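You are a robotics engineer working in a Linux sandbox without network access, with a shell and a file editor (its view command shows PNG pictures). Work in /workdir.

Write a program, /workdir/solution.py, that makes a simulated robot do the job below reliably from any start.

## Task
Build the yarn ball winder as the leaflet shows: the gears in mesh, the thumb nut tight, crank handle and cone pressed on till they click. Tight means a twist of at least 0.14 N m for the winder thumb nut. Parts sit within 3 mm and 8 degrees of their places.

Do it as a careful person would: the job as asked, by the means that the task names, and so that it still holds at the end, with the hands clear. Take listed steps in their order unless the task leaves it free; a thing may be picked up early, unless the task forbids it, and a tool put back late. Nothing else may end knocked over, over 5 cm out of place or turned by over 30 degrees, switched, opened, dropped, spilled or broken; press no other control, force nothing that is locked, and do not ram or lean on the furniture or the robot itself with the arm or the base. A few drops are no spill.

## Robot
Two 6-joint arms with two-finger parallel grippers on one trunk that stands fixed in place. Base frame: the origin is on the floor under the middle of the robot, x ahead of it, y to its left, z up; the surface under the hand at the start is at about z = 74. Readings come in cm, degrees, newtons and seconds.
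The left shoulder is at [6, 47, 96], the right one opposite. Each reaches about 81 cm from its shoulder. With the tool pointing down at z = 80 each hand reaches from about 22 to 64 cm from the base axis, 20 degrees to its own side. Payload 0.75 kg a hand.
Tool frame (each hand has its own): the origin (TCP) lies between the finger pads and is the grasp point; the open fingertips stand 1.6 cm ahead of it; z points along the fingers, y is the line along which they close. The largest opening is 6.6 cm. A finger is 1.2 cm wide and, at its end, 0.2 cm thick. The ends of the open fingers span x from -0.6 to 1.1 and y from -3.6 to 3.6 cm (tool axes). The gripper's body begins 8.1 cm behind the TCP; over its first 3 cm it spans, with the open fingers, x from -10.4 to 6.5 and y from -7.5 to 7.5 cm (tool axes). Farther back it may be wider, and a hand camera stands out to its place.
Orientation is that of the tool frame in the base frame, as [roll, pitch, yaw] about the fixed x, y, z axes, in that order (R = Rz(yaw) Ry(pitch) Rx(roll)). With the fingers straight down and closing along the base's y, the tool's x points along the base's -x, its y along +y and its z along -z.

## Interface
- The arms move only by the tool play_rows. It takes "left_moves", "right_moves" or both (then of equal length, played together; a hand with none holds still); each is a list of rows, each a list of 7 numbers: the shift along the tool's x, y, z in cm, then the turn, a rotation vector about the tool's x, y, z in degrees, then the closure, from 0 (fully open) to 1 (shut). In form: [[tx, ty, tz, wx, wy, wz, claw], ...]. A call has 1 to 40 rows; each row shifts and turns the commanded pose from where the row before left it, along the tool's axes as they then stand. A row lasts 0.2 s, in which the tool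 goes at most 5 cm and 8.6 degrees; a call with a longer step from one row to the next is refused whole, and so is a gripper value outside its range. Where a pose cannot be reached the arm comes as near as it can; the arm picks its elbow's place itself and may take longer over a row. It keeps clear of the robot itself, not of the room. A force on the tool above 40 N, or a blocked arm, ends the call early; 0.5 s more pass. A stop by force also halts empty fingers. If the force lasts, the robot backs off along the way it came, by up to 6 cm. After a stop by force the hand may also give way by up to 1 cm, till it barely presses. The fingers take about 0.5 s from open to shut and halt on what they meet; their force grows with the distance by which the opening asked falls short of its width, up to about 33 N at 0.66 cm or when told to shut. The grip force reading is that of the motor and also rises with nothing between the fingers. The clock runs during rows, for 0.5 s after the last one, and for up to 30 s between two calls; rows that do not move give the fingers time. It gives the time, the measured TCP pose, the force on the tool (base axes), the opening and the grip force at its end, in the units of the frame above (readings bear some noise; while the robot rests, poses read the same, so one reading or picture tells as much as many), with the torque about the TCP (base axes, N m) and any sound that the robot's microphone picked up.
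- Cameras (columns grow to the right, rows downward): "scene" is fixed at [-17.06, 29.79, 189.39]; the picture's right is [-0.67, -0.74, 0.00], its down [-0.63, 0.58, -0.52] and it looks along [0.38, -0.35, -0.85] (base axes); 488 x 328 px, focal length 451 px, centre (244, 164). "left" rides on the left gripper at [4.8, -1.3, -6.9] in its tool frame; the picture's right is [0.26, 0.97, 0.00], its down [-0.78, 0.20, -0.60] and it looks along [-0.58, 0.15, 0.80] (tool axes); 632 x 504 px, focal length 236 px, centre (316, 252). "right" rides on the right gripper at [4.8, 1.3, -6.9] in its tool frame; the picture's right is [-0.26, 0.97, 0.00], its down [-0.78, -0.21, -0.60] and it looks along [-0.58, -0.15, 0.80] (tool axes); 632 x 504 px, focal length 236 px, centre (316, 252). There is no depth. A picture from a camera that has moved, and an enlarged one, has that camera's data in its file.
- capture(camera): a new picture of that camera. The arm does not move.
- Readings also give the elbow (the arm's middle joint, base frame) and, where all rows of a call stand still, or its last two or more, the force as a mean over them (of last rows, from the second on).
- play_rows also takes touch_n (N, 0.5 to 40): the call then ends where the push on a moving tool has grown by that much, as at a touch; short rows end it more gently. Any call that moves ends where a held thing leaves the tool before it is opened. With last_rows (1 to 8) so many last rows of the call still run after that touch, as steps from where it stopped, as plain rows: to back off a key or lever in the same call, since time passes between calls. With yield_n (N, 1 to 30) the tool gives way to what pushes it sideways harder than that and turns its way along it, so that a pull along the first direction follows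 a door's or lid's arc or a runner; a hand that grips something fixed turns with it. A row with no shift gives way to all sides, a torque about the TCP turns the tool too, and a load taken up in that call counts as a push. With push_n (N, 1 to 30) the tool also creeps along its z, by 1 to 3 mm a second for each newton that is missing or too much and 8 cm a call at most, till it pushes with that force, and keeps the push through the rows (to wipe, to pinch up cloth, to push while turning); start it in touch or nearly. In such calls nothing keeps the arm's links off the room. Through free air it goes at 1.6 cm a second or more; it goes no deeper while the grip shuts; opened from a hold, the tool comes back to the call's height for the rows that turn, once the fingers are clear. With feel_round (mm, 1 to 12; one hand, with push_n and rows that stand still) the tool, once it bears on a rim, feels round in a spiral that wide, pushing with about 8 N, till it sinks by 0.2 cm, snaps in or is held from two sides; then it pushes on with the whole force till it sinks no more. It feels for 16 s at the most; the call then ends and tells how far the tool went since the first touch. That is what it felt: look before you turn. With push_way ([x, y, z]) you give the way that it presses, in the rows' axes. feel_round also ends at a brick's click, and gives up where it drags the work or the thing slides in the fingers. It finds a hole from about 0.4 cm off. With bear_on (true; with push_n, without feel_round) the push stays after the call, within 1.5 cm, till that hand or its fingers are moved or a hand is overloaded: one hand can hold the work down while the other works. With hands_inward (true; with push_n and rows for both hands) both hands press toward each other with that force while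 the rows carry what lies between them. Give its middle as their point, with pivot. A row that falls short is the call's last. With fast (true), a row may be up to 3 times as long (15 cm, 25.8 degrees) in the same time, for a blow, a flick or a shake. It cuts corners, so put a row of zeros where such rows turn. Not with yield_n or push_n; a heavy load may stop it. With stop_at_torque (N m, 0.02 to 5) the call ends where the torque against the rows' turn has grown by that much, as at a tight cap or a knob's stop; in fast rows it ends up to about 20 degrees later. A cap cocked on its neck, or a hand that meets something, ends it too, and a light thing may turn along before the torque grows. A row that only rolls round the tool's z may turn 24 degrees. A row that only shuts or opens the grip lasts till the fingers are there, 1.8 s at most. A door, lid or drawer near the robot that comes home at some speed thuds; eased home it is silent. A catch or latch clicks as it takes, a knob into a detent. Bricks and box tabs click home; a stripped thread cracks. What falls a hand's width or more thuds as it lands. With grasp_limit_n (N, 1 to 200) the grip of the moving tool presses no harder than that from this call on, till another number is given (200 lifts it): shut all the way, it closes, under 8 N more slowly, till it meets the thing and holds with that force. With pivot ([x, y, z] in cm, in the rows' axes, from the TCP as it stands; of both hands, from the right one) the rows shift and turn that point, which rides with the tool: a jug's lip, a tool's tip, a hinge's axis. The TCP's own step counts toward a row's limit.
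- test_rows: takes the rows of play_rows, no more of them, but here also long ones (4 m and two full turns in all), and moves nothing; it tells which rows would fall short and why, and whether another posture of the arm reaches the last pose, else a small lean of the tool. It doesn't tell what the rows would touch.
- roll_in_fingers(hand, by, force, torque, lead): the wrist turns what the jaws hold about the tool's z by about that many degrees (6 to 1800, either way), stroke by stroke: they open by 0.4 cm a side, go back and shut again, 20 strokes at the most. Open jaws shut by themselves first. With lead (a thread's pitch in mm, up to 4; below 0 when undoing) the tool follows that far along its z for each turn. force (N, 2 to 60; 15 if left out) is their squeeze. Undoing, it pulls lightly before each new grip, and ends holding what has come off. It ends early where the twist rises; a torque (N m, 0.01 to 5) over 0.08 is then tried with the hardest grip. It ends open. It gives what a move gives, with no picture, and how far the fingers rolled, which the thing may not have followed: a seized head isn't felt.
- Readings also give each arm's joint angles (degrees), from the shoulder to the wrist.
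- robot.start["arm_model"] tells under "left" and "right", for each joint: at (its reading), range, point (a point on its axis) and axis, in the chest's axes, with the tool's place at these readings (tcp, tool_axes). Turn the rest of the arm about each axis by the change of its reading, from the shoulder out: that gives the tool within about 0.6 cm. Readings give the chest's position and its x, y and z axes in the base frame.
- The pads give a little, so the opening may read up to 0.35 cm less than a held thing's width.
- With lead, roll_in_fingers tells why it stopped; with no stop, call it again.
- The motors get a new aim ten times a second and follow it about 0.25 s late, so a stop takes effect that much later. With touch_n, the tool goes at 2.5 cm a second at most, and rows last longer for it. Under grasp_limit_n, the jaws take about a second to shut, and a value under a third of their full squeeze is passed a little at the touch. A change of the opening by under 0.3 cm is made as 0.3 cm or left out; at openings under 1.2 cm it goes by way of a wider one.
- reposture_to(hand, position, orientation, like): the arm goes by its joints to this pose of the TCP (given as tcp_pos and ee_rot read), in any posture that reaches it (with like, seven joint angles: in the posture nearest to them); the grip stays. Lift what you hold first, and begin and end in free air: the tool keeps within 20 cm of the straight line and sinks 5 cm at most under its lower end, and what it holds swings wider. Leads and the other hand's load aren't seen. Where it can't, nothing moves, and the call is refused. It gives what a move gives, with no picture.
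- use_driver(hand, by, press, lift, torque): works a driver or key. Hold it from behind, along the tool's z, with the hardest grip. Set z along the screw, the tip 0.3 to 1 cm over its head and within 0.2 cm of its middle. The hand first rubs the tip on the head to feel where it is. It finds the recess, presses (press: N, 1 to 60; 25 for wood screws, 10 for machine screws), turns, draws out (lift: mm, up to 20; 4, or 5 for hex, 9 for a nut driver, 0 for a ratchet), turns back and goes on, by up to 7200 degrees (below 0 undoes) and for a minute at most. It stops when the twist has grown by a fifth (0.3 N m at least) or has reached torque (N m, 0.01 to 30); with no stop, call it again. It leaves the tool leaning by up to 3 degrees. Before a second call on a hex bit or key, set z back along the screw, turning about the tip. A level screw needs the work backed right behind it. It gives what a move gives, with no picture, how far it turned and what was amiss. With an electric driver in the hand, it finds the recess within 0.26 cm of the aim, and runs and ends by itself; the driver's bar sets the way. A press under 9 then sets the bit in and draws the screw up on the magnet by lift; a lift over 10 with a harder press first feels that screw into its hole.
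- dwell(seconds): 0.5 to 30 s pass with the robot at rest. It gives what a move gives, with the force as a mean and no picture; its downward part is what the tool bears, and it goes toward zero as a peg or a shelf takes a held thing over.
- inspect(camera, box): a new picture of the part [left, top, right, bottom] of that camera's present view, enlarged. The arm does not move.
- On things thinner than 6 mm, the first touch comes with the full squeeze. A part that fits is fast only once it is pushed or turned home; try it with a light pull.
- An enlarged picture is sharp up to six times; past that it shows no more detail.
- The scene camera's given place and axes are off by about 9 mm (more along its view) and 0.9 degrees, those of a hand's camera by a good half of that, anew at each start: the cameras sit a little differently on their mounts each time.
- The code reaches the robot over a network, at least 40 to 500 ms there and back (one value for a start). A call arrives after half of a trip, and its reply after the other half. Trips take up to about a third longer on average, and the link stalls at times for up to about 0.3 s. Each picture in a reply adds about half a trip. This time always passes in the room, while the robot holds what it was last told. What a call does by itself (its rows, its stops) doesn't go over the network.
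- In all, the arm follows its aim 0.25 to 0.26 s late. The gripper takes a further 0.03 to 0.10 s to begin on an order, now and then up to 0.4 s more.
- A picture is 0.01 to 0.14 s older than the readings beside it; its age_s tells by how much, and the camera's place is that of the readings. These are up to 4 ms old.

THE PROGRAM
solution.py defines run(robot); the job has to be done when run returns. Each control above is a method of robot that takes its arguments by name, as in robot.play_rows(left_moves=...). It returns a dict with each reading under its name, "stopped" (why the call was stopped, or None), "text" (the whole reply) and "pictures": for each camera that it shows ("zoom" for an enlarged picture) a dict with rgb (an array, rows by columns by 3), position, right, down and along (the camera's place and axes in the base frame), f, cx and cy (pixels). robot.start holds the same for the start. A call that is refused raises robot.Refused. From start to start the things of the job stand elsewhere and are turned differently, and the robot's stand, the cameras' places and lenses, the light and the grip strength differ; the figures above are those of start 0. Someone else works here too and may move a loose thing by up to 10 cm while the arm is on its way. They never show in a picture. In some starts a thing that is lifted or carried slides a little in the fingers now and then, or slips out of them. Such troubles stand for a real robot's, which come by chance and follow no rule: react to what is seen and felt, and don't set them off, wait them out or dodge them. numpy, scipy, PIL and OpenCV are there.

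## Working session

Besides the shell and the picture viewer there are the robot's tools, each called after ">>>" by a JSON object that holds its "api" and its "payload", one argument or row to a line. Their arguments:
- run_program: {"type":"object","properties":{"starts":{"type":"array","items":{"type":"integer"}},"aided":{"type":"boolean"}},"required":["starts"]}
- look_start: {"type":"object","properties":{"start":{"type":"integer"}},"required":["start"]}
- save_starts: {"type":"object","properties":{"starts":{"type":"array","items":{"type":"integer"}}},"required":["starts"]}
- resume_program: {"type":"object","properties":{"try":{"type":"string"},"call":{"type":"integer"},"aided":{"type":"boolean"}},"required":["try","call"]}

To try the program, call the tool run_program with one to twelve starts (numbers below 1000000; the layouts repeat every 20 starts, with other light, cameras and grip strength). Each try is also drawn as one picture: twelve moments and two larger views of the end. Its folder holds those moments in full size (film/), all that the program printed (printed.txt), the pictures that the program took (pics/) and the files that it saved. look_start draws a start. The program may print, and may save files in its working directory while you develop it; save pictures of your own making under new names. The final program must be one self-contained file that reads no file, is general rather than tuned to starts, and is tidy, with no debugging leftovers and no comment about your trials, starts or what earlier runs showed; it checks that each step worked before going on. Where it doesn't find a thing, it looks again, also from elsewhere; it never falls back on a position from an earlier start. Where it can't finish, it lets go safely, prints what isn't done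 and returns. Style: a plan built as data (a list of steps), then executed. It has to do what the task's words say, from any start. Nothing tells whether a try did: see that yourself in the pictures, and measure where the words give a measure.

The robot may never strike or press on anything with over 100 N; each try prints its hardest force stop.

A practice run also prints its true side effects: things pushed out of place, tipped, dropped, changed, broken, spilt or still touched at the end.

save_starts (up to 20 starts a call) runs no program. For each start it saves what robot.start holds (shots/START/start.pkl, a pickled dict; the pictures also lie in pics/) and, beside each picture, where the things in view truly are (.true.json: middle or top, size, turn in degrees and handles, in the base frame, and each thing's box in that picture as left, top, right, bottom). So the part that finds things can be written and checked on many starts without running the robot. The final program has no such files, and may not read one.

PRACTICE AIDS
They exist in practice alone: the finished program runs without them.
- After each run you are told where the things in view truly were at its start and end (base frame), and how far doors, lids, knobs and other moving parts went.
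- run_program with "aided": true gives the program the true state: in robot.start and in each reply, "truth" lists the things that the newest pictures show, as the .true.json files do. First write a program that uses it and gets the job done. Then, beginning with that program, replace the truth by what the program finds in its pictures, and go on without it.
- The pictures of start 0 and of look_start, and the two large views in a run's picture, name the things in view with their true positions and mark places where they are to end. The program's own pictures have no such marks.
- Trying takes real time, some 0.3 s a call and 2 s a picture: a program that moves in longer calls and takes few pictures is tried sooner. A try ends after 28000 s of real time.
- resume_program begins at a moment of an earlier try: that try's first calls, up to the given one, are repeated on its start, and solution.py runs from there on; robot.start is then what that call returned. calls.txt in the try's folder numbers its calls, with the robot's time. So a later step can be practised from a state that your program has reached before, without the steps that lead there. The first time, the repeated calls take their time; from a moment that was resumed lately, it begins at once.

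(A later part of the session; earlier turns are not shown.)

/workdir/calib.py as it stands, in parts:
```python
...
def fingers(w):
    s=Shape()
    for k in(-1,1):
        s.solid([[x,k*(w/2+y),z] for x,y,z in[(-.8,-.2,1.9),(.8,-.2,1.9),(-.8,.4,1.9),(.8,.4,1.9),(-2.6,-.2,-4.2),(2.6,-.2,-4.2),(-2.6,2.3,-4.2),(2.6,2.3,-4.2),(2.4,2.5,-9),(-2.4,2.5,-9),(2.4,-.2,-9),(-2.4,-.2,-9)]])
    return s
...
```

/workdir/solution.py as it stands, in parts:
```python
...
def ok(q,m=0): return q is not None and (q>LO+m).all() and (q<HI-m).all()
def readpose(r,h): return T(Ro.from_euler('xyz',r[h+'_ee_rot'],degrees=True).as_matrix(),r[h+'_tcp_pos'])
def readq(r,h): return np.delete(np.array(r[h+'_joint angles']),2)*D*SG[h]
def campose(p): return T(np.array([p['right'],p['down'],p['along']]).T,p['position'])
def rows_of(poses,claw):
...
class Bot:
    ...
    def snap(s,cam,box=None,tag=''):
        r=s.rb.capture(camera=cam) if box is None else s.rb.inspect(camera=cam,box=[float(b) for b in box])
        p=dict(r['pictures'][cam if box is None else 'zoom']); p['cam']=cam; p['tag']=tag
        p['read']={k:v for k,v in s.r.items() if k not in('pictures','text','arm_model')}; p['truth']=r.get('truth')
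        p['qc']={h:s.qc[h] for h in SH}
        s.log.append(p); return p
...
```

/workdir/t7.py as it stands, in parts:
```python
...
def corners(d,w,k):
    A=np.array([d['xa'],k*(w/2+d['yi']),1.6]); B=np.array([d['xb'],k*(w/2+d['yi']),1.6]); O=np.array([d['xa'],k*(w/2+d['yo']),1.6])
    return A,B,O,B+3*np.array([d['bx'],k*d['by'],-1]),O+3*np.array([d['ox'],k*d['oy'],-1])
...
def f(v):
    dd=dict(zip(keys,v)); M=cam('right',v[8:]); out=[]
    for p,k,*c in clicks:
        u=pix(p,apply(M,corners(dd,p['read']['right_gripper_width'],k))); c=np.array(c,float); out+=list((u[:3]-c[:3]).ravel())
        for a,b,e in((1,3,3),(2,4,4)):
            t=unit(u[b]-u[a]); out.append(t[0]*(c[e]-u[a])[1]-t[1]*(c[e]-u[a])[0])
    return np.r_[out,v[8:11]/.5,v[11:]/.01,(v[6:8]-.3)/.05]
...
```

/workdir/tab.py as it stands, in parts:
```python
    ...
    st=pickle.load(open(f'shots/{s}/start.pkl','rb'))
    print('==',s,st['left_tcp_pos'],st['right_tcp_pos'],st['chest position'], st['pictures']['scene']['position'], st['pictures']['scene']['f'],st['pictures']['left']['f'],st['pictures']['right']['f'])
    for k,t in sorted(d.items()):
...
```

View /workdir/v/m.png

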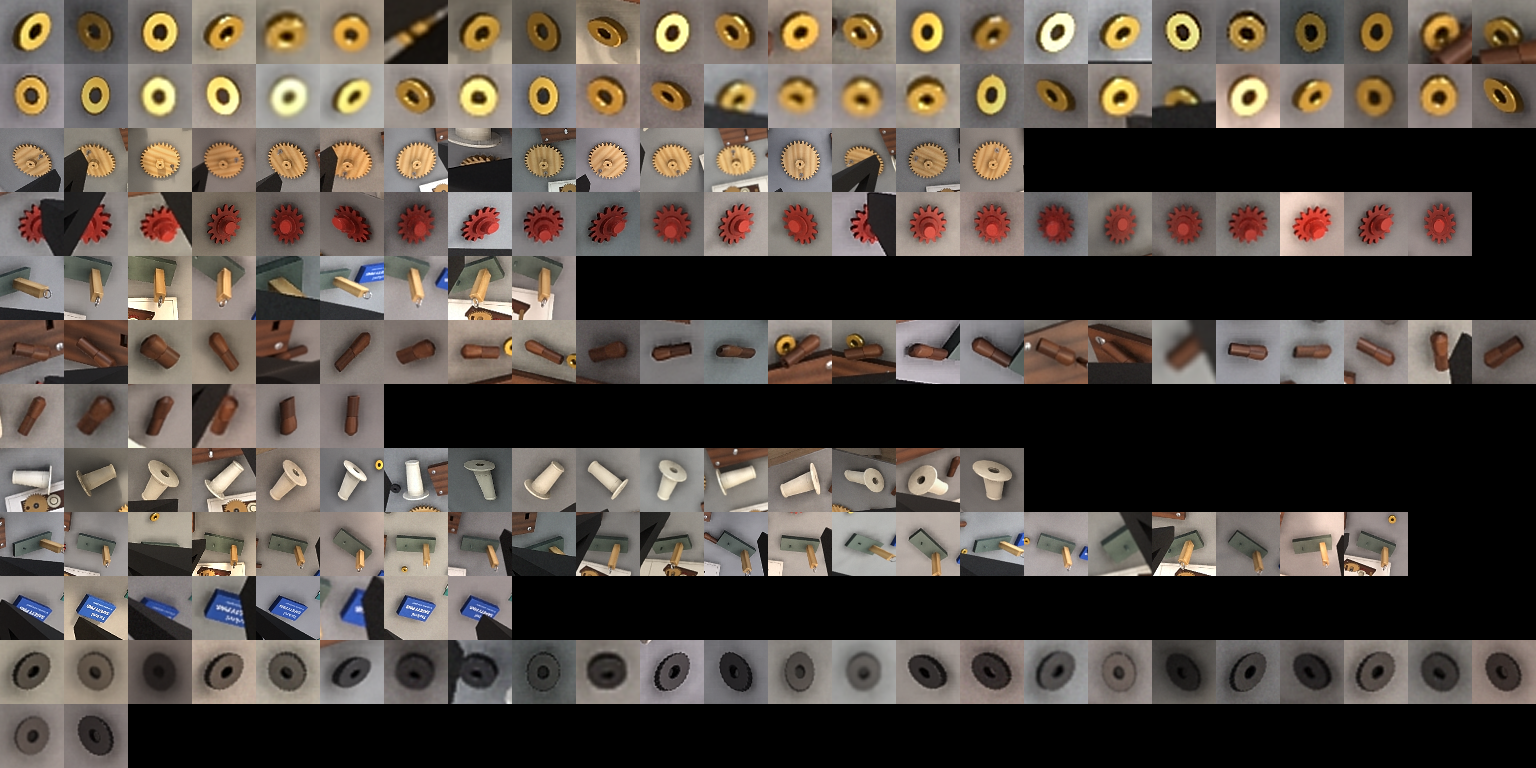

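```bash
mkdir -p /workdir/m && cd /workdir/m && cat > a_geometry.py <<'E'
"""Builds the yarn ball winder.

Both hand cameras survey the table. Every thing is found by its colour and then measured by
laying a model of its edges over the picture. The fixed base of the winder doubles as the
target on which the arms and their cameras are calibrated. PLAN, at the end, lists the steps.

Lengths are in cm, angles in radians, poses are 4 x 4 matrices in the robot's base frame.
"""
from collections import namedtuple

import cv2
import numpy as np
from scipy.spatial import ConvexHull
from scipy.spatial.transform import Rotation

DEG = np.pi / 180
TABLE = 74.0
UP = np.array([0.0, 0.0, 1.0])


class Setback(Exception):
    """An attempt did not work out; the step may be tried again."""


# ---------------------------------------------------------------- geometry

def rot_x(a):
    c, s = np.cos(a), np.sin(a)
    return np.array([[1, 0, 0], [0, c, -s], [0, s, c]])


def rot_y(a):
    c, s = np.cos(a), np.sin(a)
    return np.array([[c, 0, s], [0, 1, 0], [-s, 0, c]])


def rot_z(a):
    c, s = np.cos(a), np.sin(a)
    return np.array([[c, -s, 0], [s, c, 0], [0, 0, 1]])


def turn_matrix(vector):
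    return cv2.Rodrigues(np.array(vector, float))[0]


def turn_vector(matrix):
    return Rotation.from_matrix(matrix).as_rotvec()


def frame(turn=np.eye(3), place=(0, 0, 0)):
    pose = np.eye(4)
    pose[:3, :3], pose[:3, 3] = turn, place
    return pose


def invert(pose):
    return frame(pose[:3, :3].T, -pose[:3, :3].T @ pose[:3, 3])


def apply(pose, points):
    return np.asarray(points, float) @ pose[:3, :3].T + pose[:3, 3]


def shifted(pose, by):
    return frame(place=by) @ pose


def backed(tool, by):
    """The tool pose drawn back along its fingers."""
    return tool @ frame(place=(0, 0, -by))


def twist(step, centre):
    """The motion that turns by step[3:] about centre and then shifts by step[:3]."""
    turn = turn_matrix(step[3:])
    return frame(turn, centre - turn @ centre + step[:3])


def difference(goal, start, centre):
    """The twist about centre that takes start to goal."""
    motion = goal @ invert(start)
    return np.r_[apply(motion, centre) - centre, turn_vector(motion[:3, :3])]


def unit(vectors):
    return vectors / np.maximum(np.linalg.norm(vectors, axis=-1, keepdims=True), 1e-12)


def tilt_of(pose):
    return np.arccos(np.clip(pose[2, 2], -1, 1))


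def heading_of(pose):
    return np.arctan2(pose[1, 0], pose[0, 0])


def around(count):
    return np.arange(count) * 2 * np.pi / count


def circle(radius, z, count, at=(0, 0)):
    a = around(count)
    return np.c_[at[0] + radius * np.cos(a), at[1] + radius * np.sin(a), np.full(count, z)]


def spread(shift, turn, axes=np.eye(3)):
    """Weight matrix of a pose that is known to these deviations (cm, degrees) along the axes."""
    deviations = np.r_[np.broadcast_to(shift, 3), np.broadcast_to(turn, 3) * DEG]
    both = np.kron(np.eye(2), axes)
    return both @ np.diag(deviations ** -2.0) @ both.T


def hand_pose(place, heading, tilt):
    """Fingers down, leaning by tilt towards heading (both in degrees), camera on the near side."""
    return frame(rot_z(heading * DEG) @ rot_y(np.pi - tilt * DEG), place)

E
cat > b_shapes.py <<'E'

# ---------------------------------------------------------------- models of the things

class Shape:
    """Convex solids, together with the edges that a camera can see on them."""

    def __init__(self):
        self.faces = []
        self.corners = np.zeros((0, 3))
        self.points = np.zeros((0, 3))
        self.tangents = np.zeros((0, 3))
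        self.flanks = np.zeros((0, 6))

    @property
    def middle(self):
        return (self.corners.min(0) + self.corners.max(0)) / 2

    @property
    def radius(self):
        return np.linalg.norm(self.corners - self.middle, axis=1).max()

    def solid(self, corners):
        self.faces.append(np.unique(ConvexHull(corners).equations.round(5), axis=0))
        self.corners = np.r_[self.corners, corners]
        return self

    def box(self, xs, ys, zs):
        return self.solid([[x, y, z] for x in xs for y in ys for z in zs])

    def lathe(self, profile, at=(0, 0), outline=5):
        """A turned body from (radius, z) pairs, with that many outline points for each stretch."""
        for (r0, z0), (r1, z1) in zip(profile, profile[1:]):
            if z1 > z0:
                self.solid(np.r_[circle(r0, z0, 16, at), circle(r1, z1, 16, at)])
                for t in (np.arange(outline) + 0.5) / max(outline, 1):
                    row = [*at, r0 + (r1 - r0) * t, z0 + (z1 - z0) * t, (r1 - r0) / (z1 - z0)]
                    self.flanks = np.r_[self.flanks, [row + [-1], row + [1]]]
        return self

    def edge(self, points, tangents):
        self.points = np.r_[self.points, points]
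        self.tangents = np.r_[self.tangents, unit(tangents)]
        return self

    def loop(self, points):
        return self.edge(points, np.roll(points, -1, 0) - np.roll(points, 1, 0))

    def ring(self, radius, z, count=32, at=(0, 0)):
        return self.loop(circle(radius, z, count, at))

    def line(self, a, b, count):
        a, b = np.array(a, float), np.array(b, float)
        return self.edge(a + np.outer((np.arange(count) + 0.5) / count, b - a), np.tile(b - a, (count, 1)))

    def rectangle(self, xs, ys, z, counts):
        for x in xs:
            self.line((x, ys[0], z), (x, ys[1], z), counts[1])
        for y in ys:
            self.line((xs[0], y, z), (xs[1], y, z), counts[0])
        return self

    def teeth(self, count, profile, z):
        """The outline of gear teeth, from (radius, half width) pairs."""
        for angle in around(count):
            for side in (-1, 1):
                flank = np.array([[r, side * w, z] for r, w in profile]) @ rot_z(angle).T
                for a, b in zip(flank, flank[1:]):
                    self.line(a, b, 1)
            self.edge([rot_z(angle) @ [profile[-1][0], 0, z]], rot_z(angle)[:, 1:2].T)
        return self

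    def outline(self, eye):
        """Points and tangents of the edges, and of the turned bodies' outlines as seen from eye."""
        at, (radius, z, slope, side) = self.flanks[:, :2], self.flanks[:, 2:].T
        towards = eye[:2] - at
        cosine = (radius + slope * (eye[2] - z)) / np.linalg.norm(towards, axis=1)
        angle = np.arctan2(towards[:, 1], towards[:, 0]) + side * np.arccos(np.clip(cosine, -1, 1))
        out = np.c_[np.cos(angle), np.sin(angle)]
        real = abs(cosine) < 1
        points = np.c_[at + out * radius[:, None], z]
        tangents = unit(np.c_[out * slope[:, None], np.ones(len(z))])
        return np.r_[self.points, points[real]], np.r_[self.tangents, tangents[real]]

    def hides(self, points, eye, margin=-0.01):
        """Which of the points the solids, grown by margin, hide from the eye."""
        hidden = np.zeros(len(points), bool)
        for faces in self.faces:
            a = points @ faces[:, :3].T + faces[:, 3] - margin
            b = faces[:, :3] @ eye + faces[:, 3] - margin
            crossing = a / np.where(a == b, 1e-9, a - b)
            enter = np.where((a > 0) & (b < 0), crossing, 0).max(1)
            leave = np.where((a < 0) & (b > 0), crossing, 1).min(1)
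            hidden |= (enter < leave) & ~((a > 0) & (b > 0)).any(1)
        return hidden

    def distance(self, points):
        return np.min([(points @ faces[:, :3].T + faces[:, 3]).max(1) for faces in self.faces], axis=0)


DECK = 2.0
PLAIN_AXLE, THREADED_AXLE, MORTISE = (-3.025, 0), (6.21, 0), (-11.22, 0)
CRANK_PIN = (4.43, 0)


def base_shape():
    xs, ys = (-13.5, 13.5), (-4.5, 4.5)
    shape = Shape().box(xs, ys, (0, DECK)).rectangle(xs, ys, DECK, (36, 14)).rectangle(xs, ys, 0, (16, 8))
    for x in (-12.25, 12.25):
        for y in (-3.32, 3.32):
            shape.ring(0.44, DECK + 0.02, 10, (x, y))
    shape.rectangle((MORTISE[0] - 0.44, MORTISE[0] + 0.44), (-0.74, 0.74), DECK, (3, 4))
    for at, top, plain in ((PLAIN_AXLE, 4.17, 4.0), (THREADED_AXLE, 5.1, 3.8)):
        shape.lathe([(0.39, DECK), (0.39, DECK + plain)], at, 8)
        shape.lathe([(0.39, DECK + plain), (0.39, DECK + top - 0.1)], at, 0)
        shape.ring(0.29, DECK + top, 10, at).ring(0.39, DECK, 10, at)
    return shape


def spacer_shape():
    shape = Shape().lathe([(1.1, 0), (1.1, 0.93)], outline=4).lathe([(1.1, 0.93), (1.03, 1)], outline=0)
    return shape.ring(1.1, 0.07).ring(1.1, 0.93).ring(1.03, 1).ring(0.506, 1, 24).ring(0.506, 0, 24)


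def nut_shape():
    shape = Shape().lathe([(0.8, 0), (0.8, 0.36)], outline=0).lathe([(1.4, 0.36), (1.4, 1.22)], outline=3)
    return shape.ring(1.4, 0.36, 48).ring(1.4, 1.22, 48).ring(1.34, 1.3, 24).ring(0.52, 1.3, 24)


def small_gear_shape():
    shape = Shape().lathe([(3.15, 0), (3.15, 1)], outline=0)
    shape.teeth(14, [(2.28, 0.3), (2.6, 0.324), (2.85, 0.268), (3.15, 0.104)], 1)
    shape.lathe([(1.6, 1), (1.6, 2.15), (0.95, 2.15), (0.95, 3.45)], outline=4)
    shape.lathe([(1.02, 3.6), (0.85, 4)], outline=0)
    return shape.ring(1.6, 1).ring(1.6, 2.15).ring(0.95, 2.15, 20).ring(0.85, 4, 24)


def large_gear_shape():
    shape = Shape().lathe([(6.75, 0), (6.75, 1)], outline=0)
    shape.teeth(32, [(5.88, 0.31), (6.2, 0.32), (6.45, 0.27), (6.75, 0.1)], 1)
    shape.lathe([(1.5, 1), (1.5, 2.75)], outline=6).ring(1.5, 1).ring(1.5, 2.75, 40).ring(0.41, 2.75, 20)
    shape.lathe([(0.7, 1), (0.7, 1.2)], CRANK_PIN, 0).lathe([(0.29, 1.2), (0.29, 3.4)], CRANK_PIN, 8)
    return shape.ring(0.7, 1.2, 20, CRANK_PIN).ring(0.22, 3.4, 8, CRANK_PIN)


def crank_shape():
    shape = Shape().lathe([(0.79, 0), (0.79, 2.37)], outline=10)
    shape.lathe([(0.79, 2.37), (0.96, 3.5), (0.95, 4.3), (0.42, 4.9)], outline=4)
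    return shape.ring(0.79, 0, 24).ring(0.79, 2.37, 16).ring(0.42, 4.9, 12).ring(0.39, 0, 12)


def cone_shape():
    shape = Shape().lathe([(3.5, 0), (3.5, 0.31)], outline=0).lathe([(2, 0.31), (2, 1.76)], outline=3)
    shape.lathe([(2, 1.76), (1.57, 8.32)], outline=18).lathe([(1.57, 8.32), (1.7, 8.58), (1.7, 8.9)], outline=1)
    return shape.ring(3.5, 0, 48).ring(3.5, 0.31, 48).ring(2, 0.31, 24).ring(1.62, 9, 28).ring(1.15, 0, 20)


def guide_shape():
    """The origin lies in the shoulder above the tenon."""
    xs, ys, top = (-0.79, 0.79), (-0.95, 0.95), 8.05
    shape = Shape().box(xs, ys, (0, top)).rectangle(xs, ys, top, (5, 5)).rectangle(xs, ys, 0, (5, 5))
    shape.box((-0.15, 0.15), (-1, 1), (top, 10)).box((-0.42, 0.42), (-0.72, 0.72), (-1.6, 0))
    for x in xs:
        for y in ys:
            shape.line((x, y, 0), (x, y, top), 16)
    return shape


def holder_shape():
    xs, ys = (-6, 6), (-2.4, 2.4)
    shape = Shape().box(xs, ys, (0, 1.8)).rectangle(xs, ys, 1.8, (22, 10)).rectangle(xs, ys, 0, (10, 5))
    return shape.lathe([(0.27, 1.8), (0.27, 3.2)], (3, 0), 3)


def leaflet_shape():
    """A tent card; its face looks along -y."""
    foot, ridge = [[x, y, 0] for x in (-21, 21) for y in (-9.65, 9.65)], [[-21, 0, 26.5], [21, 0, 26.5]]
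    shape = Shape().solid(foot + ridge).line(foot[0], foot[2], 40)
    return shape.line(foot[0], ridge[0], 20).line(foot[2], ridge[1], 20)


def finger_edges(opening):
    """The outline of the fingertips as the hand's own camera sees it."""
    shape = Shape().box((-1, 1), (-1, 1), (-1, 1))
    shape.faces = []
    for side in (-1, 1):
        near, far, outer = [np.array([x, side * (opening / 2 + y), 1.6])
                            for x, y in ((0.87, -0.01), (-0.1, -0.01), (0.87, 0.21))]
        shape.line(near, far, 8).line(far, far + 3 * np.array([-0.353, side * 0.098, -1]), 16)
        shape.line(outer, outer + 3 * np.array([0.205, side * 0.434, -1]), 16)
    return shape


def finger_solids(opening):
    """What the fingers hide from the hand's own camera."""
    shape = Shape()
    sections = ((1.6, -0.1, 0.87, 0.0, 0.21), (-4.0, -2.3, 2.4, 0.4, 2.9), (-9.0, -2.5, 2.6, 0.4, 3.6))
    for side in (-1, 1):
        shape.solid([[x, side * (opening / 2 + y), z] for z, x0, x1, y0, y1 in sections
                     for x in (x0, x1) for y in (y0, y1)])
    return shape


def hand_points(opening):
    """Points on the fingers and the gripper's body, each with the room that it needs: x, y, z, room."""
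    points = []
    for back in (0, 0.4, 0.8, 1.3, 1.9, 2.6, 3.4, 4.3, 5.3, 6.5, 8):
        for x in np.linspace(max(-0.6 - 0.27 * back, -2.6), 0.9 + 0.21 * back, 3 if back < 3 else 5):
            for y in np.linspace(0.1 * min(back, 4), 0.3 + 0.43 * back, 2 if back < 3 else 4):
                points += [[x, side * (opening / 2 + y), 1.6 - back, 0.08 + 0.05 * back] for side in (-1, 1)]
    for box in (((-3.5, 3.5), (-7.5, 7.5), (-11, -8.1)), ((-10.4, -3.5), (-3, 3), (-14, -8.1)),
                ((3.5, 6.5), (-2.5, 2.5), (-11, -6.5)), ((-3.5, 3.5), (-3.5, 3.5), (-22, -11))):
        xs, ys, zs = [np.linspace(low, high, int((high - low) / 2) + 2) for low, high in box]
        points += [[x, y, z, 0.7] for x in xs for y in ys for z in zs
                   if x in box[0] or y in box[1] or z in box[2]]
    return np.array(points)

E
cat > c_arm.py <<'E'

# ---------------------------------------------------------------- the arms

UPPER_ARM, FOREARM, HAND, ELBOW_BEND = 30.585, 30.0, 19.98, 11.227 * DEG
JOINT_LOW = np.array([-150, -95, 24, -168, 10, -168]) * DEG
JOINT_HIGH = np.array([150, 66, 165, 168, 120, 168]) * DEG
FULL_OPENING = 6.6


def chain(shoulder, q):
    """The place and axis of each of the six joints, and the tool's pose."""
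    waist = rot_z(q[0])
    elbow = shoulder + UPPER_ARM * (waist @ rot_y(q[1] + ELBOW_BEND))[:, 2]
    forearm = waist @ rot_y(q[1] + q[2])
    wrist = elbow + FOREARM * forearm[:, 2]
    rolled = forearm @ rot_z(q[3])
    tool = rolled @ rot_y(q[4]) @ rot_z(q[5])
    places = np.array([shoulder, shoulder, elbow, wrist, wrist, wrist])
    axes = np.array([UP, waist[:, 1], waist[:, 1], forearm[:, 2], rolled[:, 1], tool[:, 2]])
    return places, axes, frame(tool, wrist + HAND * tool[:, 2])


def joints_for(shoulder, poses):
    """Joint angles for a pose or a stack of poses; the arm comes out straight where it is too short."""
    turn = poses[..., :3, :3]
    wrist = poses[..., :3, 3] - HAND * turn[..., 2] - shoulder
    reach = np.clip(np.linalg.norm(wrist, axis=-1), 1, UPPER_ARM + FOREARM - 1e-9)
    waist = np.arctan2(wrist[..., 1], wrist[..., 0])
    lift = (np.arctan2(np.hypot(wrist[..., 0], wrist[..., 1]), wrist[..., 2]) - ELBOW_BEND
            - np.arccos((UPPER_ARM ** 2 + reach ** 2 - FOREARM ** 2) / (2 * UPPER_ARM * reach)))
    elbow = np.arccos((reach ** 2 - UPPER_ARM ** 2 - FOREARM ** 2) / (2 * UPPER_ARM * FOREARM)) + ELBOW_BEND
    forearm = Rotation.from_euler("ZY", np.stack([waist, lift + elbow], -1)).as_matrix()
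    rest = np.swapaxes(forearm, -1, -2) @ turn
    return np.stack([waist, lift, elbow, np.arctan2(rest[..., 1, 2], rest[..., 0, 2]),
                     np.arccos(np.clip(rest[..., 2, 2], -1, 1)),
                     np.arctan2(rest[..., 2, 1], -rest[..., 2, 0])], -1)


def joint_room(q):
    """How far the nearest joint is from the end of its usable range."""
    return np.minimum(q - JOINT_LOW, JOINT_HIGH - q).min(-1)


def gravity_load(shoulder, q):
    """The torque of the arm's own weight on each joint, in N m."""
    places, axes, tool = chain(shoulder, q)
    elbow, wrist = places[2], places[3]
    load = np.zeros(6)
    for mass, centre, joints in ((0.8, 0.35 * shoulder + 0.65 * elbow, 2), (0.73, 0.37 * elbow + 0.63 * wrist, 3),
                                 (0.73, apply(tool, (-0.9, 0, -10.3)), 6)):
        lever = (centre - places[:joints]) / 100
        load[:joints] += 9.81 * mass * (axes[:joints, 1] * lever[:, 0] - axes[:joints, 0] * lever[:, 1])
    return load


class Arm:
    """One arm: what its readings mean, and how its soft joints are brought to a pose.

    errors holds the joints' offsets (6), their give under the arm's weight (6), and the twist
    of the camera on its mount (6). fix is what the latest look at the base adds to that.
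    lag is reading minus order for each joint when it last moved up (row 0) or down (row 1).
    """

    def __init__(self, robot, side):
        self.robot, self.side = robot, side
        self.shoulder = np.array(robot.start["chest position"]) + [6, 47 if side == "left" else -47, 0]
        self.errors, self.fix = np.zeros(18), np.eye(4)
        self.lag = np.array([[-0.15, 0.25, 0.05, -0.08, -0.2, -0.2], [0.18, 1.6, 0.5, 0.12, 0.35, 0.2]]) * DEG
        self.falling = np.zeros(6, bool)
        self.claw, self.held = 0.0, None
        self.read(robot.start)
        self.order = self.joints
        self.given_mount = invert(chain(self.shoulder, self.joints)[2]) @ camera_of(robot.start["pictures"][side])

    def read(self, reply):
        turn = Rotation.from_euler("xyz", reply[self.side + "_ee_rot"], degrees=True).as_matrix()
        self.joints = joints_for(self.shoulder, frame(turn, reply[self.side + "_tcp_pos"]))
        self.opening = reply[self.side + "_gripper_width"]
        self.reply = reply

    def misreading(self, q, errors):
        return errors[:6] + errors[6:12] * gravity_load(self.shoulder, q)

    def tool_at(self, q, errors):
        return chain(self.shoulder, q + self.misreading(q, errors))[2]

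    def mount(self, errors):
        return twist(errors[12:], self.given_mount[:3, 3]) @ self.given_mount

    @property
    def pose(self):
        """Where the tool truly is."""
        return self.fix @ self.tool_at(self.joints, self.errors)

    def joints_at(self, pose):
        """The joint readings at which the tool truly has this pose."""
        q = joints_for(self.shoulder, invert(self.fix) @ pose)
        return q - self.misreading(q - self.misreading(q, self.errors), self.errors)

    def rows_to(self, orders):
        """Rows that lead through the ordered joint angles, each within the limits of one row."""
        rows, last = [], self.order
        for order in orders:
            for count in range(1, 60):
                poses = [chain(self.shoulder, last + (order - last) * k / count)[2] for k in range(count + 1)]
                steps = [invert(a) @ b for a, b in zip(poses, poses[1:])]
                steps = np.array([np.r_[step[:3, 3], turn_vector(step[:3, :3]) / DEG] for step in steps])
                if (np.linalg.norm(steps.reshape(-1, 2, 3), axis=2) < (4.8, 8.4)).all():
                    break
            rows += [[*map(float, step), self.claw] for step in steps]
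            last = order
        return rows

    def play(self, orders, rest=1):
        rows = self.rows_to(orders) + [[0.0] * 6 + [self.claw]] * rest
        for first in range(0, len(rows), 40):
            self.read(self.robot.play_rows(**{self.side + "_moves": rows[first:first + 40]}))
            if self.reply["stopped"]:
                why = self.reply["stopped"]
                self.anchor()
                raise Setback(f"the {self.side} arm {why}")
        if len(orders):
            self.order = orders[-1]

    def anchor(self):
        """Makes the commanded pose known again by ordering the pose that the arm already has."""
        self.order = self.joints
        try:
            self.read(self.robot.reposture_to(hand=self.side, position=list(self.reply[self.side + "_tcp_pos"]),
                                              orientation=list(self.reply[self.side + "_ee_rot"])))
        except self.robot.Refused:
            pass

    def follow(self, path, rest=1):
        """Leads the joint readings along the path, ordering each joint ahead by its friction."""
        orders, last = [], self.joints
        for q in path:
            moves = abs(q - last) > 0.05 * DEG
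            self.falling = np.where(moves, q < last, self.falling)
            last = np.where(moves, q, last)
            orders.append(q - np.where(self.falling, self.lag[1], self.lag[0]))
        self.play(orders, rest)

    def learn_lag(self):
        """Call this after a gentle move through free air."""
        surprise = self.joints - self.order - np.where(self.falling, self.lag[1], self.lag[0])
        self.lag += np.clip(surprise, -DEG, DEG) * np.where([~self.falling, self.falling], 0.8, 0.4)
        self.lag[1] = np.maximum(self.lag[1], self.lag[0] + 0.1 * DEG)

    def glide(self, goal, step=1.0, rest=1):
        """Moves the tool along a straight line, step cm a row."""
        start = self.pose
        way = difference(goal, start, start[:3, 3])
        count = int(max(np.linalg.norm(way[:3]) / step, np.linalg.norm(way[3:]) / (4 * DEG))) + 1
        shares = np.r_[np.arange(1, count) / count, 1 - 0.3 / count, 1]
        path = np.array([self.joints_at(twist(way * share, start[:3, 3]) @ start) for share in shares])
        if joint_room(path).min() < -6 * DEG:
            raise Setback(f"the {self.side} arm cannot reach that far")
        self.follow(path, rest)

    def settle(self, goal, point=(0, 0, 0), within=0.05, tries=5, step=1.0):
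        """Glides to the goal through free air and corrects until the given point of the tool is there."""
        for _ in range(tries):
            self.glide(goal, step)
            self.learn_lag()
            miss = apply(self.pose, point) - apply(goal, point)
            if np.hypot(*miss[:2]) < within and abs(miss[2]) < 2 * within:
                break

    def grip(self, opening):
        self.claw = float(np.clip(1 - opening / FULL_OPENING, 0, 1))
        self.play([], rest=2)

E
cat > d_vision.py <<'E'

# ---------------------------------------------------------------- measuring in pictures

Fit = namedtuple("Fit", "pose weight score count")


def camera_of(picture):
    axes = np.array([picture["right"], picture["down"], picture["along"]], float).T
    return frame(Rotation.from_matrix(axes).as_matrix(), picture["position"])


def sample(image, pixels):
    pixels = pixels.astype(np.float32) - 0.5
    return cv2.remap(image, pixels[..., 0], pixels[..., 1], cv2.INTER_LINEAR, borderMode=cv2.BORDER_REPLICATE)


class View:
    """A picture from a hand camera. Its pose follows the arm's calibration as that improves."""

    def __init__(self, arm, picture):
        self.arm, self.joints = arm, arm.joints
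        self.rgb = np.asarray(picture["rgb"])
        self.focal, self.centre = picture["f"], np.array([picture["cx"], picture["cy"]])
        self.fingers = finger_solids(arm.opening)
        self.soft = cv2.GaussianBlur(np.sqrt(self.rgb.astype(np.float32) + 4), (0, 0), 0.8)
        self.grains = {}
        self.update(arm.fix)

    def update(self, fix=np.eye(4)):
        self.tool = fix @ self.arm.tool_at(self.joints, self.arm.errors)
        self.camera = self.tool @ self.arm.mount(self.arm.errors)
        self.eye = self.camera[:3, 3]

    def pixels(self, points):
        local = apply(invert(self.camera), points)
        return local[..., :2] / np.maximum(local[..., 2:], 1e-3) * self.focal + self.centre

    def ray(self, pixel):
        return self.camera[:3, :3] @ np.r_[(pixel - self.centre) / self.focal, 1]

    def scale(self, point):
        """Pixels to the cm at that point."""
        return self.focal / max((point - self.eye) @ self.camera[:3, 2], 1)

    def shows(self, points, screens=(), past_fingers=True):
        """Which points lie in the picture and are hidden neither by the fingers nor by the screens."""
        pixels = self.pixels(points)
        shown = ((pixels > 3) & (pixels < np.array(self.rgb.shape[1::-1]) - 3)).all(1)
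        solids = [(thing.shape, thing.pose, 0.03) for thing in screens]
        for shape, pose, margin in solids + [(self.fingers, self.tool, 0.1)] * past_fingers:
            back = invert(pose)
            shown[shown] = ~shape.hides(apply(back, points[shown]), apply(back, self.eye), margin)
        return shown

    def edges(self, shape, pose, screens=()):
        """The shape's visible edge points: where they are, their pixels and their normals in the picture."""
        eye = apply(invert(pose), self.eye)
        points, tangents = shape.outline(eye)
        open_ = ~shape.hides(points, eye)
        points, tangents = apply(pose, points[open_]), tangents[open_] @ pose[:3, :3].T
        shown = self.shows(points, screens, past_fingers=bool(shape.faces))
        points, pixels = points[shown], self.pixels(points[shown])
        along = self.pixels(points + 1e-3 * tangents[shown]) - pixels
        return points, pixels, unit(along[:, ::-1] * [-1, 1])

    def nearest_edges(self, pixels, normals, sigma):
        """For each pixel, the offset along its normal to the likeliest edge, and that edge's strength."""
        steps = np.arange(-int(2.5 * sigma) - 3, int(2.5 * sigma) + 4)
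        lines = pixels[:, None] + steps[None, :, None] * normals[:, None]
        profile = sum(sample(self.soft, lines + k * normals[:, None, ::-1] * [1, -1]) for k in (-1.5, 0, 1.5)) / 3
        slope = np.linalg.norm(profile[:, 2:] - profile[:, :-2], axis=2)
        a, b, c = slope[:, :-2], slope[:, 1:-1], slope[:, 2:]
        offset = steps[2:-2] + np.clip(0.5 * (a - c) / np.minimum(a - 2 * b + c, -1e-6), -0.5, 0.5)
        strength = b * b / (b * b + 0.64) * ((b >= a) & (b > c))
        best = np.arange(len(pixels)), (strength * np.exp(-0.5 * (offset / sigma) ** 2)).argmax(1)
        return offset[best], strength[best]

    def grain(self, shrink=1, faint=0.3):
        """The direction of the edge at each pixel as a doubled angle, fading out where edges are faint."""
        if (shrink, faint) not in self.grains:
            image = cv2.resize(self.soft, None, fx=1 / shrink, fy=1 / shrink, interpolation=cv2.INTER_AREA)
            gx, gy = cv2.Sobel(image, -1, 1, 0) / 8, cv2.Sobel(image, -1, 0, 1) / 8
            xx, yy, xy = [product.sum(2) for product in (gx * gx, gy * gy, gx * gy)]
            grain = np.dstack([xx - yy, 2 * xy]) / (xx + yy + faint ** 2)[..., None]
            self.grains[shrink, faint] = cv2.GaussianBlur(grain, (0, 0), 0.6)
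        return self.grains[shrink, faint]


def doubled(normals):
    return np.c_[normals[:, 0] ** 2 - normals[:, 1] ** 2, 2 * normals[:, 0] * normals[:, 1]].astype(np.float32)


def search(view, shape, poses, reach, screens=(), level=True, faint=0.3):
    """Slides each pose across the picture by up to reach; returns the best places, best first.

    With level, the poses keep their height; without, their distance from the camera.
    """
    found = []
    middle = apply(poses[0], shape.middle)
    scale = view.scale(middle)
    shrink = int(np.clip(max(scale * min(shape.radius, 3) / 22, scale * reach / 45), 1, 6))
    span = int(min(reach * scale / shrink, 70)) + 1
    grain = np.pad(view.grain(shrink, faint), ((span, span), (span, span), (0, 0)))
    for pose in poses:
        _, pixels, normals = view.edges(shape, pose, screens)
        if len(pixels) < 12:
            continue
        keep = np.random.default_rng(0).permutation(len(pixels))[:140]
        total = sum(grain[y:y + 2 * span + 1, x:x + 2 * span + 1] @ direction for (x, y), direction in
                    zip(np.minimum(pixels[keep] // shrink, np.array(grain.shape[1::-1]) - 2 * span - 1).astype(int),
                        doubled(normals[keep])))
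        row, column = np.unravel_index(total.argmax(), total.shape)
        middle = apply(pose, shape.middle)
        ray = view.ray(view.pixels(middle) + (np.array([column, row]) - span) * shrink)
        axis = UP if level and ray[2] < -0.3 else view.camera[:3, 2]
        place = view.eye + ray * ((middle - view.eye) @ axis) / (ray @ axis)
        found.append((total.max() / (len(keep) + 10), shifted(pose, place - middle)))
    return [pose for _, pose in sorted(found, key=lambda item: -item[0])]


def fit(views, shape, start, weight, screens=(), prior=None, slack=0.2):
    """Moves the shape until its edges lie on those in the views.

    weight tells how firmly the pose is tied to prior, slack how far off (cm) start may be.
    The result has the weight that the pictures alone give, and how well the edges agree (up to 1).
    """
    pose, prior = start, start if prior is None else prior
    evidence = np.zeros((6, 6))
    for share in (1, 0.7, 0.5, 0.3, 0.2, 0, 0):
        centre = apply(pose, shape.middle)
        terms = []
        for view in views:
            points, pixels, normals = view.edges(shape, pose, screens)
            if len(points) < 6:
                continue
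            sigma = np.clip(share * slack * view.scale(centre), 1.1, 14)
            offset, strength = view.nearest_edges(pixels, normals, sigma)
            local = apply(invert(view.camera), points)
            across = np.c_[normals, -(normals * local[:, :2]).sum(1) / local[:, 2]] * view.focal / local[:, 2:]
            across = across @ view.camera[:3, :3].T
            terms.append(np.c_[across, np.cross(points - centre, across), offset] / (0.5 * sigma))
            terms[-1] = np.c_[terms[-1], strength * min(1, 80 / len(points))]
        if not terms:
            return Fit(pose, evidence, 0.0, 0)
        terms = np.concatenate(terms)
        slopes, offset, strength = terms[:, :6], terms[:, 6], terms[:, 7]
        step, pull = np.zeros(6), weight @ difference(prior, pose, centre)
        for _ in range(4):
            trust = strength / (1 + 0.7 * (offset - slopes @ step) ** 2) ** 2
            evidence = slopes.T * trust @ slopes
            step = np.linalg.solve(evidence + weight, slopes.T * trust @ offset + pull)
        pose = twist(step, centre) @ pose
    agreement = np.concatenate([agreement_in(view, shape, pose, screens) for view in views])
    return Fit(pose, evidence, agreement.sum() / (len(agreement) + 5), len(agreement))


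def agreement_in(view, shape, pose, screens):
    _, pixels, normals = view.edges(shape, pose, screens)
    return (sample(view.grain(), pixels[None])[0] * doubled(normals)).sum(1) if len(pixels) else np.zeros(0)

E
cat > ../build.sh <<'E'
#!/bin/bash
# usage: build.sh [extra files...]  -> solution.py
cd /workdir && cat m/[a-w]_*.py "$@" > solution.py && python -m py_compile solution.py
E
chmod +x ../build.sh
```

```text
(no output)
```

```bash
cd /workdir && cat > x_survey.py <<'E'

import pickle
LOOKS = {"right": [(27,-36,106,15,0),(41,-38,106,15,12),(44,-18,106,15,28),(38,-12,104,20,8),(26,-10,106,15,0)],
         "left": [(27,16,106,-15,0),(41,16,106,-15,14)]}
CAL = {"right": [(44,-20,96,70,20),(42,-8,95,-40,15),(44,-10,94,120,10),(48,-12,92,20,40),(46,-12,93,-90,15),(44,-14,92,0,0)],
       "left": [(40,2,100,-60,25),(38,0,97,-10,25),(40,-2,96,-100,25),(44,2,95,-40,45)]}
def run(robot):
    arms = {s: Arm(robot, s) for s in ("left", "right")}
    log = []
    def go(a, v):
        q = a.joints_at(hand_pose(v[:3], *v[3:]))
        if joint_room(q) < -3*DEG: print('skip', v, q/DEG); return False
        n = int(abs(q-a.joints).max()/DEG/5)+3
        t = np.arange(1,n+1)/n
        a.follow(a.joints+(q-a.joints)*(t*t*(3-2*t))[:,None], 2); return True
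    def snap(a, tag, box=None):
        r = robot.capture(camera=a.side) if box is None else robot.inspect(camera=a.side, box=box)
        p = dict(r['pictures'][a.side if box is None else 'zoom']); p.update(cam=a.side, tag=tag, read={k:v for k,v in a.reply.items() if k not in('pictures','text','arm_model')}, truth=r.get('truth'), falling=a.falling.copy(), order=a.order)
        p['rgb']=cv2.imencode('.jpg',p['rgb'],[1,97,cv2.IMWRITE_JPEG_SAMPLING_FACTOR,cv2.IMWRITE_JPEG_SAMPLING_FACTOR_444])[1]; log.append(p)
    for a in arms.values(): a.anchor()
    go(arms['left'], (27,32,106,-15,0))
    for s in ("right","left"):
        a = arms[s]
        for v in LOOKS[s]:
            if go(a, v): snap(a,'tile',[0,0,316,252]); snap(a,'tile',[316,0,632,252])
        for v in CAL[s]:
            if go(a, v): snap(a,'cal')
        go(a,(27,32 if s=='left' else -36,106,0,0))
    pickle.dump(log, open('log.pkl','wb'))
E
./build.sh x_survey.py
```

```text
(no output)
```

>>> {"api": "run_program", "payload": {
  "starts": [20,22,25,29],
  "aided": true
}}

```text
start 20: the program ran to its end; ended at 100 s after 46 calls; force stops 0; side effects: none; picture: runs/010_start20/film.png
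truly, at the start (base frame, cm): brass spacer middle [31.8, 10.5, 74.5], turned 23.0 degrees; brass spacer middle [22.8, -25.4, 74.5], turned 44.0 degrees; large gear middle [38.0, -42.6, 75.7], turned 104.0 degrees; small gear middle [49.3, -2.7, 76.0], turned 88.0 degrees; yarn guide middle [45.2, 13.0, 80.0], turned -90.0 degrees; winder thumb nut middle [21.4, -6.6, 74.6], turned -87.0 degrees; crank handle middle [40.6, -4.1, 76.9], turned -117.0 degrees; winding cone middle [52.4, -18.4, 76.6], turned -33.0 degrees; parts holder middle [45.2, 10.0, 75.6], turned -90.0 degrees; safety pin box middle [42.5, 29.0, 74.8], turned -97.0 degrees; leaflet middle [67.1, -6.3, 87.3], turned -90.0 degrees; teal mailer right inner wall middle [32.8, 37.7, 74.1], turned to 0.0 degrees (shut 90.0, open 0.0)
truly, at the end (base frame, cm): brass spacer middle [31.8, 10.5, 74.5], turned 23.0 degrees; brass spacer middle [22.8, -25.4, 74.5], turned 44.0 degrees; large gear middle [38.0, -42.6, 75.7], turned 104.0 degrees; small gear middle [49.3, -2.7, 76.0], turned 88.0 degrees; yarn guide middle [45.2, 13.0, 80.0], turned -90.0 degrees; crank handle middle [40.6, -4.1, 76.9], turned -117.0 degrees; winding cone middle [52.4, -18.4, 76.6], turned -33.0 degrees; teal mailer right inner wall middle [32.8, 37.7, 74.1], turned to 0.0 degrees (shut 90.0, open 0.0); teal mailer right wall top middle [32.8, 41.4, 74.1], turned to 0.0 degrees (shut 90.0, open 0.0); teal mailer right outer wall middle [32.8, 45.2, 74.1], turned to 0.0 degrees (shut 90.0, open 0.0); safety pin box middle [42.5, 29.0, 74.8], turned -97.0 degrees; teal mailer right back ear middle [42.5, 46.1, 74.1], turned to 0.0 degrees (shut 90.0, open 0.0); teal mailer middle [32.8, 59.0, 74.1], turned -90.0 degrees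; parts holder middle [45.2, 10.0, 75.6], turned -90.0 degrees; teal mailer right lid wing middle [52.4, 47.2, 74.1], turned to 0.0 degrees (shut 90.0, open 0.0); teal mailer back wall middle [42.6, 59.0, 74.1], turned to -0.0 degrees (shut 90.0, open 0.0)
truly, parts that move: teal mailer right inner wall turns from 90 (shut) to 0 (open) degrees: 0 at the start, 0 to 0 on the way, 0 at the end; teal mailer right wall top turns from 90 (shut) to 0 (open) degrees: 0 at the start, 0 to 0 on the way, 0 at the end; teal mailer right outer wall turns from 90 (shut) to 0 (open) degrees: 0 at the start, 0 to 0 on the way, 0 at the end; teal mailer right front ear turns from 90 (shut) to 0 (open) degrees: -0 at the start, -0 to -0 on the way, -0 at the end; teal mailer right back ear turns from 90 (shut) to 0 (open) degrees: 0 at the start, 0 to 0 on the way, 0 at the end; teal mailer front wall turns from 90 (shut) to 0 (open) degrees: 0 at the start, 0 to 0 on the way, 0 at the end; teal mailer right lid wing turns from 90 (shut) to 0 (open) degrees: 0 at the start, 0 to 0 on the way, 0 at the end; teal mailer back wall turns from 90 (shut) to 0 (open) degrees: -0 at the start, -0 to -0 on the way, -0 at the end

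start 22: the program ran to its end; ended at 114 s after 46 calls; force stops 0; side effects: none; picture: runs/010_start22/film.png
truly, at the start (base frame, cm): brass spacer middle [46.3, -21.6, 74.5], turned 99.0 degrees; brass spacer middle [27.9, -49.5, 74.5], turned -143.0 degrees; large gear middle [56.0, -39.2, 75.7], turned 60.0 degrees; small gear middle [29.9, 15.0, 76.0], turned 74.0 degrees; yarn guide middle [44.8, 7.9, 80.0], turned -89.0 degrees; winder thumb nut middle [28.1, -30.6, 74.6], turned -113.0 degrees; crank handle middle [19.4, -2.6, 74.9], turned -119.0 degrees; winding cone middle [39.6, -46.0, 76.6], turned 99.0 degrees; parts holder middle [44.9, 4.9, 75.6], turned -89.0 degrees; safety pin box middle [42.5, 24.0, 74.8], turned -97.0 degrees; leaflet middle [64.8, -4.6, 87.3], turned -76.0 degrees; teal mailer right inner wall middle [32.8, 32.7, 74.1], turned to 0.0 degrees (shut 90.0, open 0.0); teal mailer right wall top middle [32.8, 36.4, 74.1], turned to 0.0 degrees (shut 90.0, open 0.0); teal mailer right outer wall middle [32.8, 40.2, 74.1], turned to 0.0 degrees (shut 90.0, open 0.0)
truly, at the end (base frame, cm): brass spacer middle [46.3, -21.6, 74.5], turned 99.0 degrees; brass spacer middle [27.9, -49.5, 74.5], turned -143.0 degrees; large gear middle [56.0, -39.2, 75.7], turned 60.0 degrees; small gear middle [29.9, 15.0, 76.0], turned 74.0 degrees; yarn guide middle [44.8, 7.9, 80.0], turned -89.0 degrees; winder thumb nut middle [28.1, -30.6, 74.6], turned -113.0 degrees; crank handle middle [19.4, -2.6, 74.9], turned -119.0 degrees; winding cone middle [39.6, -46.0, 76.6], turned 99.0 degrees; teal mailer right inner wall middle [32.8, 32.7, 74.1], turned to 0.0 degrees (shut 90.0, open 0.0); teal mailer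 right wall top middle [32.8, 36.4, 74.1], turned to 0.0 degrees (shut 90.0, open 0.0); teal mailer right outer wall middle [32.8, 40.2, 74.1], turned to 0.0 degrees (shut 90.0, open 0.0); teal mailer right front ear middle [23.1, 41.1, 74.1], turned to -0.0 degrees (shut 90.0, open 0.0); safety pin box middle [42.5, 24.0, 74.8], turned -97.0 degrees; teal mailer right back ear middle [42.5, 41.1, 74.1], turned to 0.0 degrees (shut 90.0, open 0.0); teal mailer front wall middle [23.0, 54.0, 74.1], turned to 0.0 degrees (shut 90.0, open 0.0); teal mailer middle [32.8, 54.0, 74.1], turned -90.0 degrees
truly, parts that move: teal mailer right inner wall turns from 90 (shut) to 0 (open) degrees: 0 at the start, 0 to 0 on the way, 0 at the end; teal mailer right wall top turns from 90 (shut) to 0 (open) degrees: 0 at the start, 0 to 0 on the way, 0 at the end; teal mailer right outer wall turns from 90 (shut) to 0 (open) degrees: 0 at the start, 0 to 0 on the way, 0 at the end; teal mailer right front ear turns from 90 (shut) to 0 (open) degrees: -0 at the start, -0 to -0 on the way, -0 at the end; teal mailer right back ear turns from 90 (shut) to 0 (open) degrees: 0 at the start, 0 to 0 on the way, 0 at the end; teal mailer front wall turns from 90 (shut) to 0 (open) degrees: 0 at the start, 0 to 0 on the way, 0 at the end; teal mailer right lid wing turns from 90 (shut) to 0 (open) degrees: 0 at the start, 0 to 0 on the way, 0 at the end; teal mailer back wall turns from 90 (shut) to 0 (open) degrees: -0 at the start, -0 to -0 on the way, -0 at the end

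start 25: the program ran to its end; ended at 89 s after 46 calls; force stops 0; side effects: none; picture: runs/010_start25/film.png
truly, at the start (base frame, cm): brass spacer middle [60.8, 8.7, 74.5], turned -8.0 degrees; brass spacer middle [44.7, -12.3, 74.5], turned 142.0 degrees; large gear middle [55.4, -37.4, 75.7], turned -36.0 degrees; small gear middle [68.0, -9.3, 76.0], turned 18.0 degrees; yarn guide middle [48.8, 13.2, 80.0], turned -80.0 degrees; winder thumb nut middle [40.3, 0.3, 74.6], turned 43.0 degrees; crank handle middle [44.3, -16.5, 74.9], turned 150.0 degrees; winding cone middle [37.9, -29.6, 76.6], turned -128.0 degrees; parts holder middle [49.3, 10.3, 75.6], turned -80.0 degrees; safety pin box middle [57.5, 29.0, 74.8], turned -97.0 degrees; teal mailer right inner wall middle [47.8, 37.7, 74.1], turned to 0.0 degrees (shut 90.0, open 0.0)
truly, at the end (base frame, cm): brass spacer middle [60.8, 8.7, 74.5], turned -8.0 degrees; brass spacer middle [44.7, -12.3, 74.5], turned 142.0 degrees; large gear middle [55.4, -37.4, 75.7], turned -36.0 degrees; small gear middle [68.0, -9.3, 76.0], turned 18.0 degrees; yarn guide middle [48.8, 13.2, 80.0], turned -80.0 degrees; winder thumb nut middle [40.3, 0.3, 74.6], turned 43.0 degrees; crank handle middle [44.3, -16.5, 74.9], turned 150.0 degrees; winding cone middle [37.9, -29.6, 76.6], turned -128.0 degrees; teal mailer right front ear middle [38.1, 46.1, 74.1], turned to -0.0 degrees (shut 90.0, open 0.0); teal mailer right inner wall middle [47.8, 37.7, 74.1], turned to 0.0 degrees (shut 90.0, open 0.0); teal mailer right wall top middle [47.8, 41.4, 74.1], turned to 0.0 degrees (shut 90.0, open 0.0); teal mailer right outer wall middle [47.8, 45.2, 74.1], turned to 0.0 degrees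 (shut 90.0, open 0.0); teal mailer front wall middle [38.0, 59.0, 74.1], turned to 0.0 degrees (shut 90.0, open 0.0); safety pin box middle [57.5, 29.0, 74.8], turned -97.0 degrees; parts holder middle [49.3, 10.3, 75.6], turned -80.0 degrees
truly, parts that move: teal mailer right inner wall turns from 90 (shut) to 0 (open) degrees: 0 at the start, 0 to 0 on the way, 0 at the end; teal mailer right front ear turns from 90 (shut) to 0 (open) degrees: -0 at the start, -0 to -0 on the way, -0 at the end; teal mailer right wall top turns from 90 (shut) to 0 (open) degrees: 0 at the start, 0 to 0 on the way, 0 at the end; teal mailer right outer wall turns from 90 (shut) to 0 (open) degrees: 0 at the start, 0 to 0 on the way, 0 at the end; teal mailer front wall turns from 90 (shut) to 0 (open) degrees: 0 at the start, 0 to 0 on the way, 0 at the end

start 29: the program ran to its end; ended at 103 s after 46 calls; force stops 0; side effects: none; picture: runs/010_start29/film.png
truly, at the start (base frame, cm): brass spacer middle [61.6, 15.4, 74.5], turned 43.0 degrees; brass spacer middle [41.6, -5.0, 74.5], turned -46.0 degrees; large gear middle [55.9, -32.7, 75.7], turned 103.0 degrees; small gear middle [31.9, 0.0, 76.0], turned 30.0 degrees; yarn guide middle [57.7, 6.0, 80.0], turned -69.0 degrees; winder thumb nut middle [57.1, -20.0, 74.6], turned -29.0 degrees; crank handle middle [42.4, -3.5, 75.5], turned -169.0 degrees; winding cone middle [36.7, -41.5, 76.6], turned -169.0 degrees; parts holder middle [58.8, 3.2, 75.6], turned -69.0 degrees; safety pin box middle [52.5, 29.0, 74.8], turned -97.0 degrees; teal mailer right inner wall middle [42.8, 37.7, 74.1], turned to 0.0 degrees (shut 90.0, open 0.0); teal mailer right wall top middle [42.8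, 41.4, 74.1], turned to 0.0 degrees (shut 90.0, open 0.0); teal mailer right front ear middle [33.1, 46.1, 74.1], turned to -0.0 degrees (shut 90.0, open 0.0); teal mailer right outer wall middle [42.8, 45.2, 74.1], turned to 0.0 degrees (shut 90.0, open 0.0)
truly, at the end (base frame, cm): brass spacer middle [61.6, 15.4, 74.5], turned 43.0 degrees; brass spacer middle [41.6, -5.0, 74.5], turned -46.0 degrees; large gear middle [55.9, -32.7, 75.7], turned 103.0 degrees; small gear middle [31.9, 0.0, 76.0], turned 30.0 degrees; yarn guide middle [57.7, 6.0, 80.0], turned -69.0 degrees; winder thumb nut middle [57.1, -20.0, 74.6], turned -29.0 degrees; crank handle middle [42.4, -3.5, 75.5], turned -169.0 degrees; winding cone middle [36.7, -41.5, 76.6], turned -169.0 degrees; teal mailer right front ear middle [33.1, 46.1, 74.1], turned to -0.0 degrees (shut 90.0, open 0.0); teal mailer right inner wall middle [42.8, 37.7, 74.1], turned to 0.0 degrees (shut 90.0, open 0.0); teal mailer right wall top middle [42.8, 41.4, 74.1], turned to 0.0 degrees (shut 90.0, open 0.0); teal mailer right outer wall middle [42.8, 45.2, 74.1], turned to 0.0 degrees (shut 90.0, open 0.0); safety pin box middle [52.5, 29.0, 74.8], turned -97.0 degrees; teal mailer front wall middle [33.0, 59.0, 74.1], turned to 0.0 degrees (shut 90.0, open 0.0); teal mailer right back ear middle [52.5, 46.1, 74.1], turned to 0.0 degrees (shut 90.0, open 0.0); teal mailer middle [42.8, 59.0, 74.1], turned -90.0 degrees
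truly, parts that move: teal mailer right inner wall turns from 90 (shut) to 0 (open) degrees: 0 at the start, 0 to 0 on the way, 0 at the end; teal mailer right wall top turns from 90 (shut) to 0 (open) degrees: 0 at the start, 0 to 0 on the way, 0 at the end; teal mailer right front ear turns from 90 (shut) to 0 (open) degrees: -0 at the start, -0 to -0 on the way, -0 at the end; teal mailer right outer wall turns from 90 (shut) to 0 (open) degrees: 0 at the start, 0 to 0 on the way, 0 at the end; teal mailer front wall turns from 90 (shut) to 0 (open) degrees: 0 at the start, 0 to 0 on the way, 0 at the end; teal mailer right back ear turns from 90 (shut) to 0 (open) degrees: 0 at the start, 0 to 0 on the way, 0 at the end
```

```bash
ls /workdir/runs
```

```text
002_start1
003_start19
004_start19
005_start2
005_start5
006_start13
007_start13
008_start13
009_start13
010_start20
010_start22
010_start25
010_start29
```

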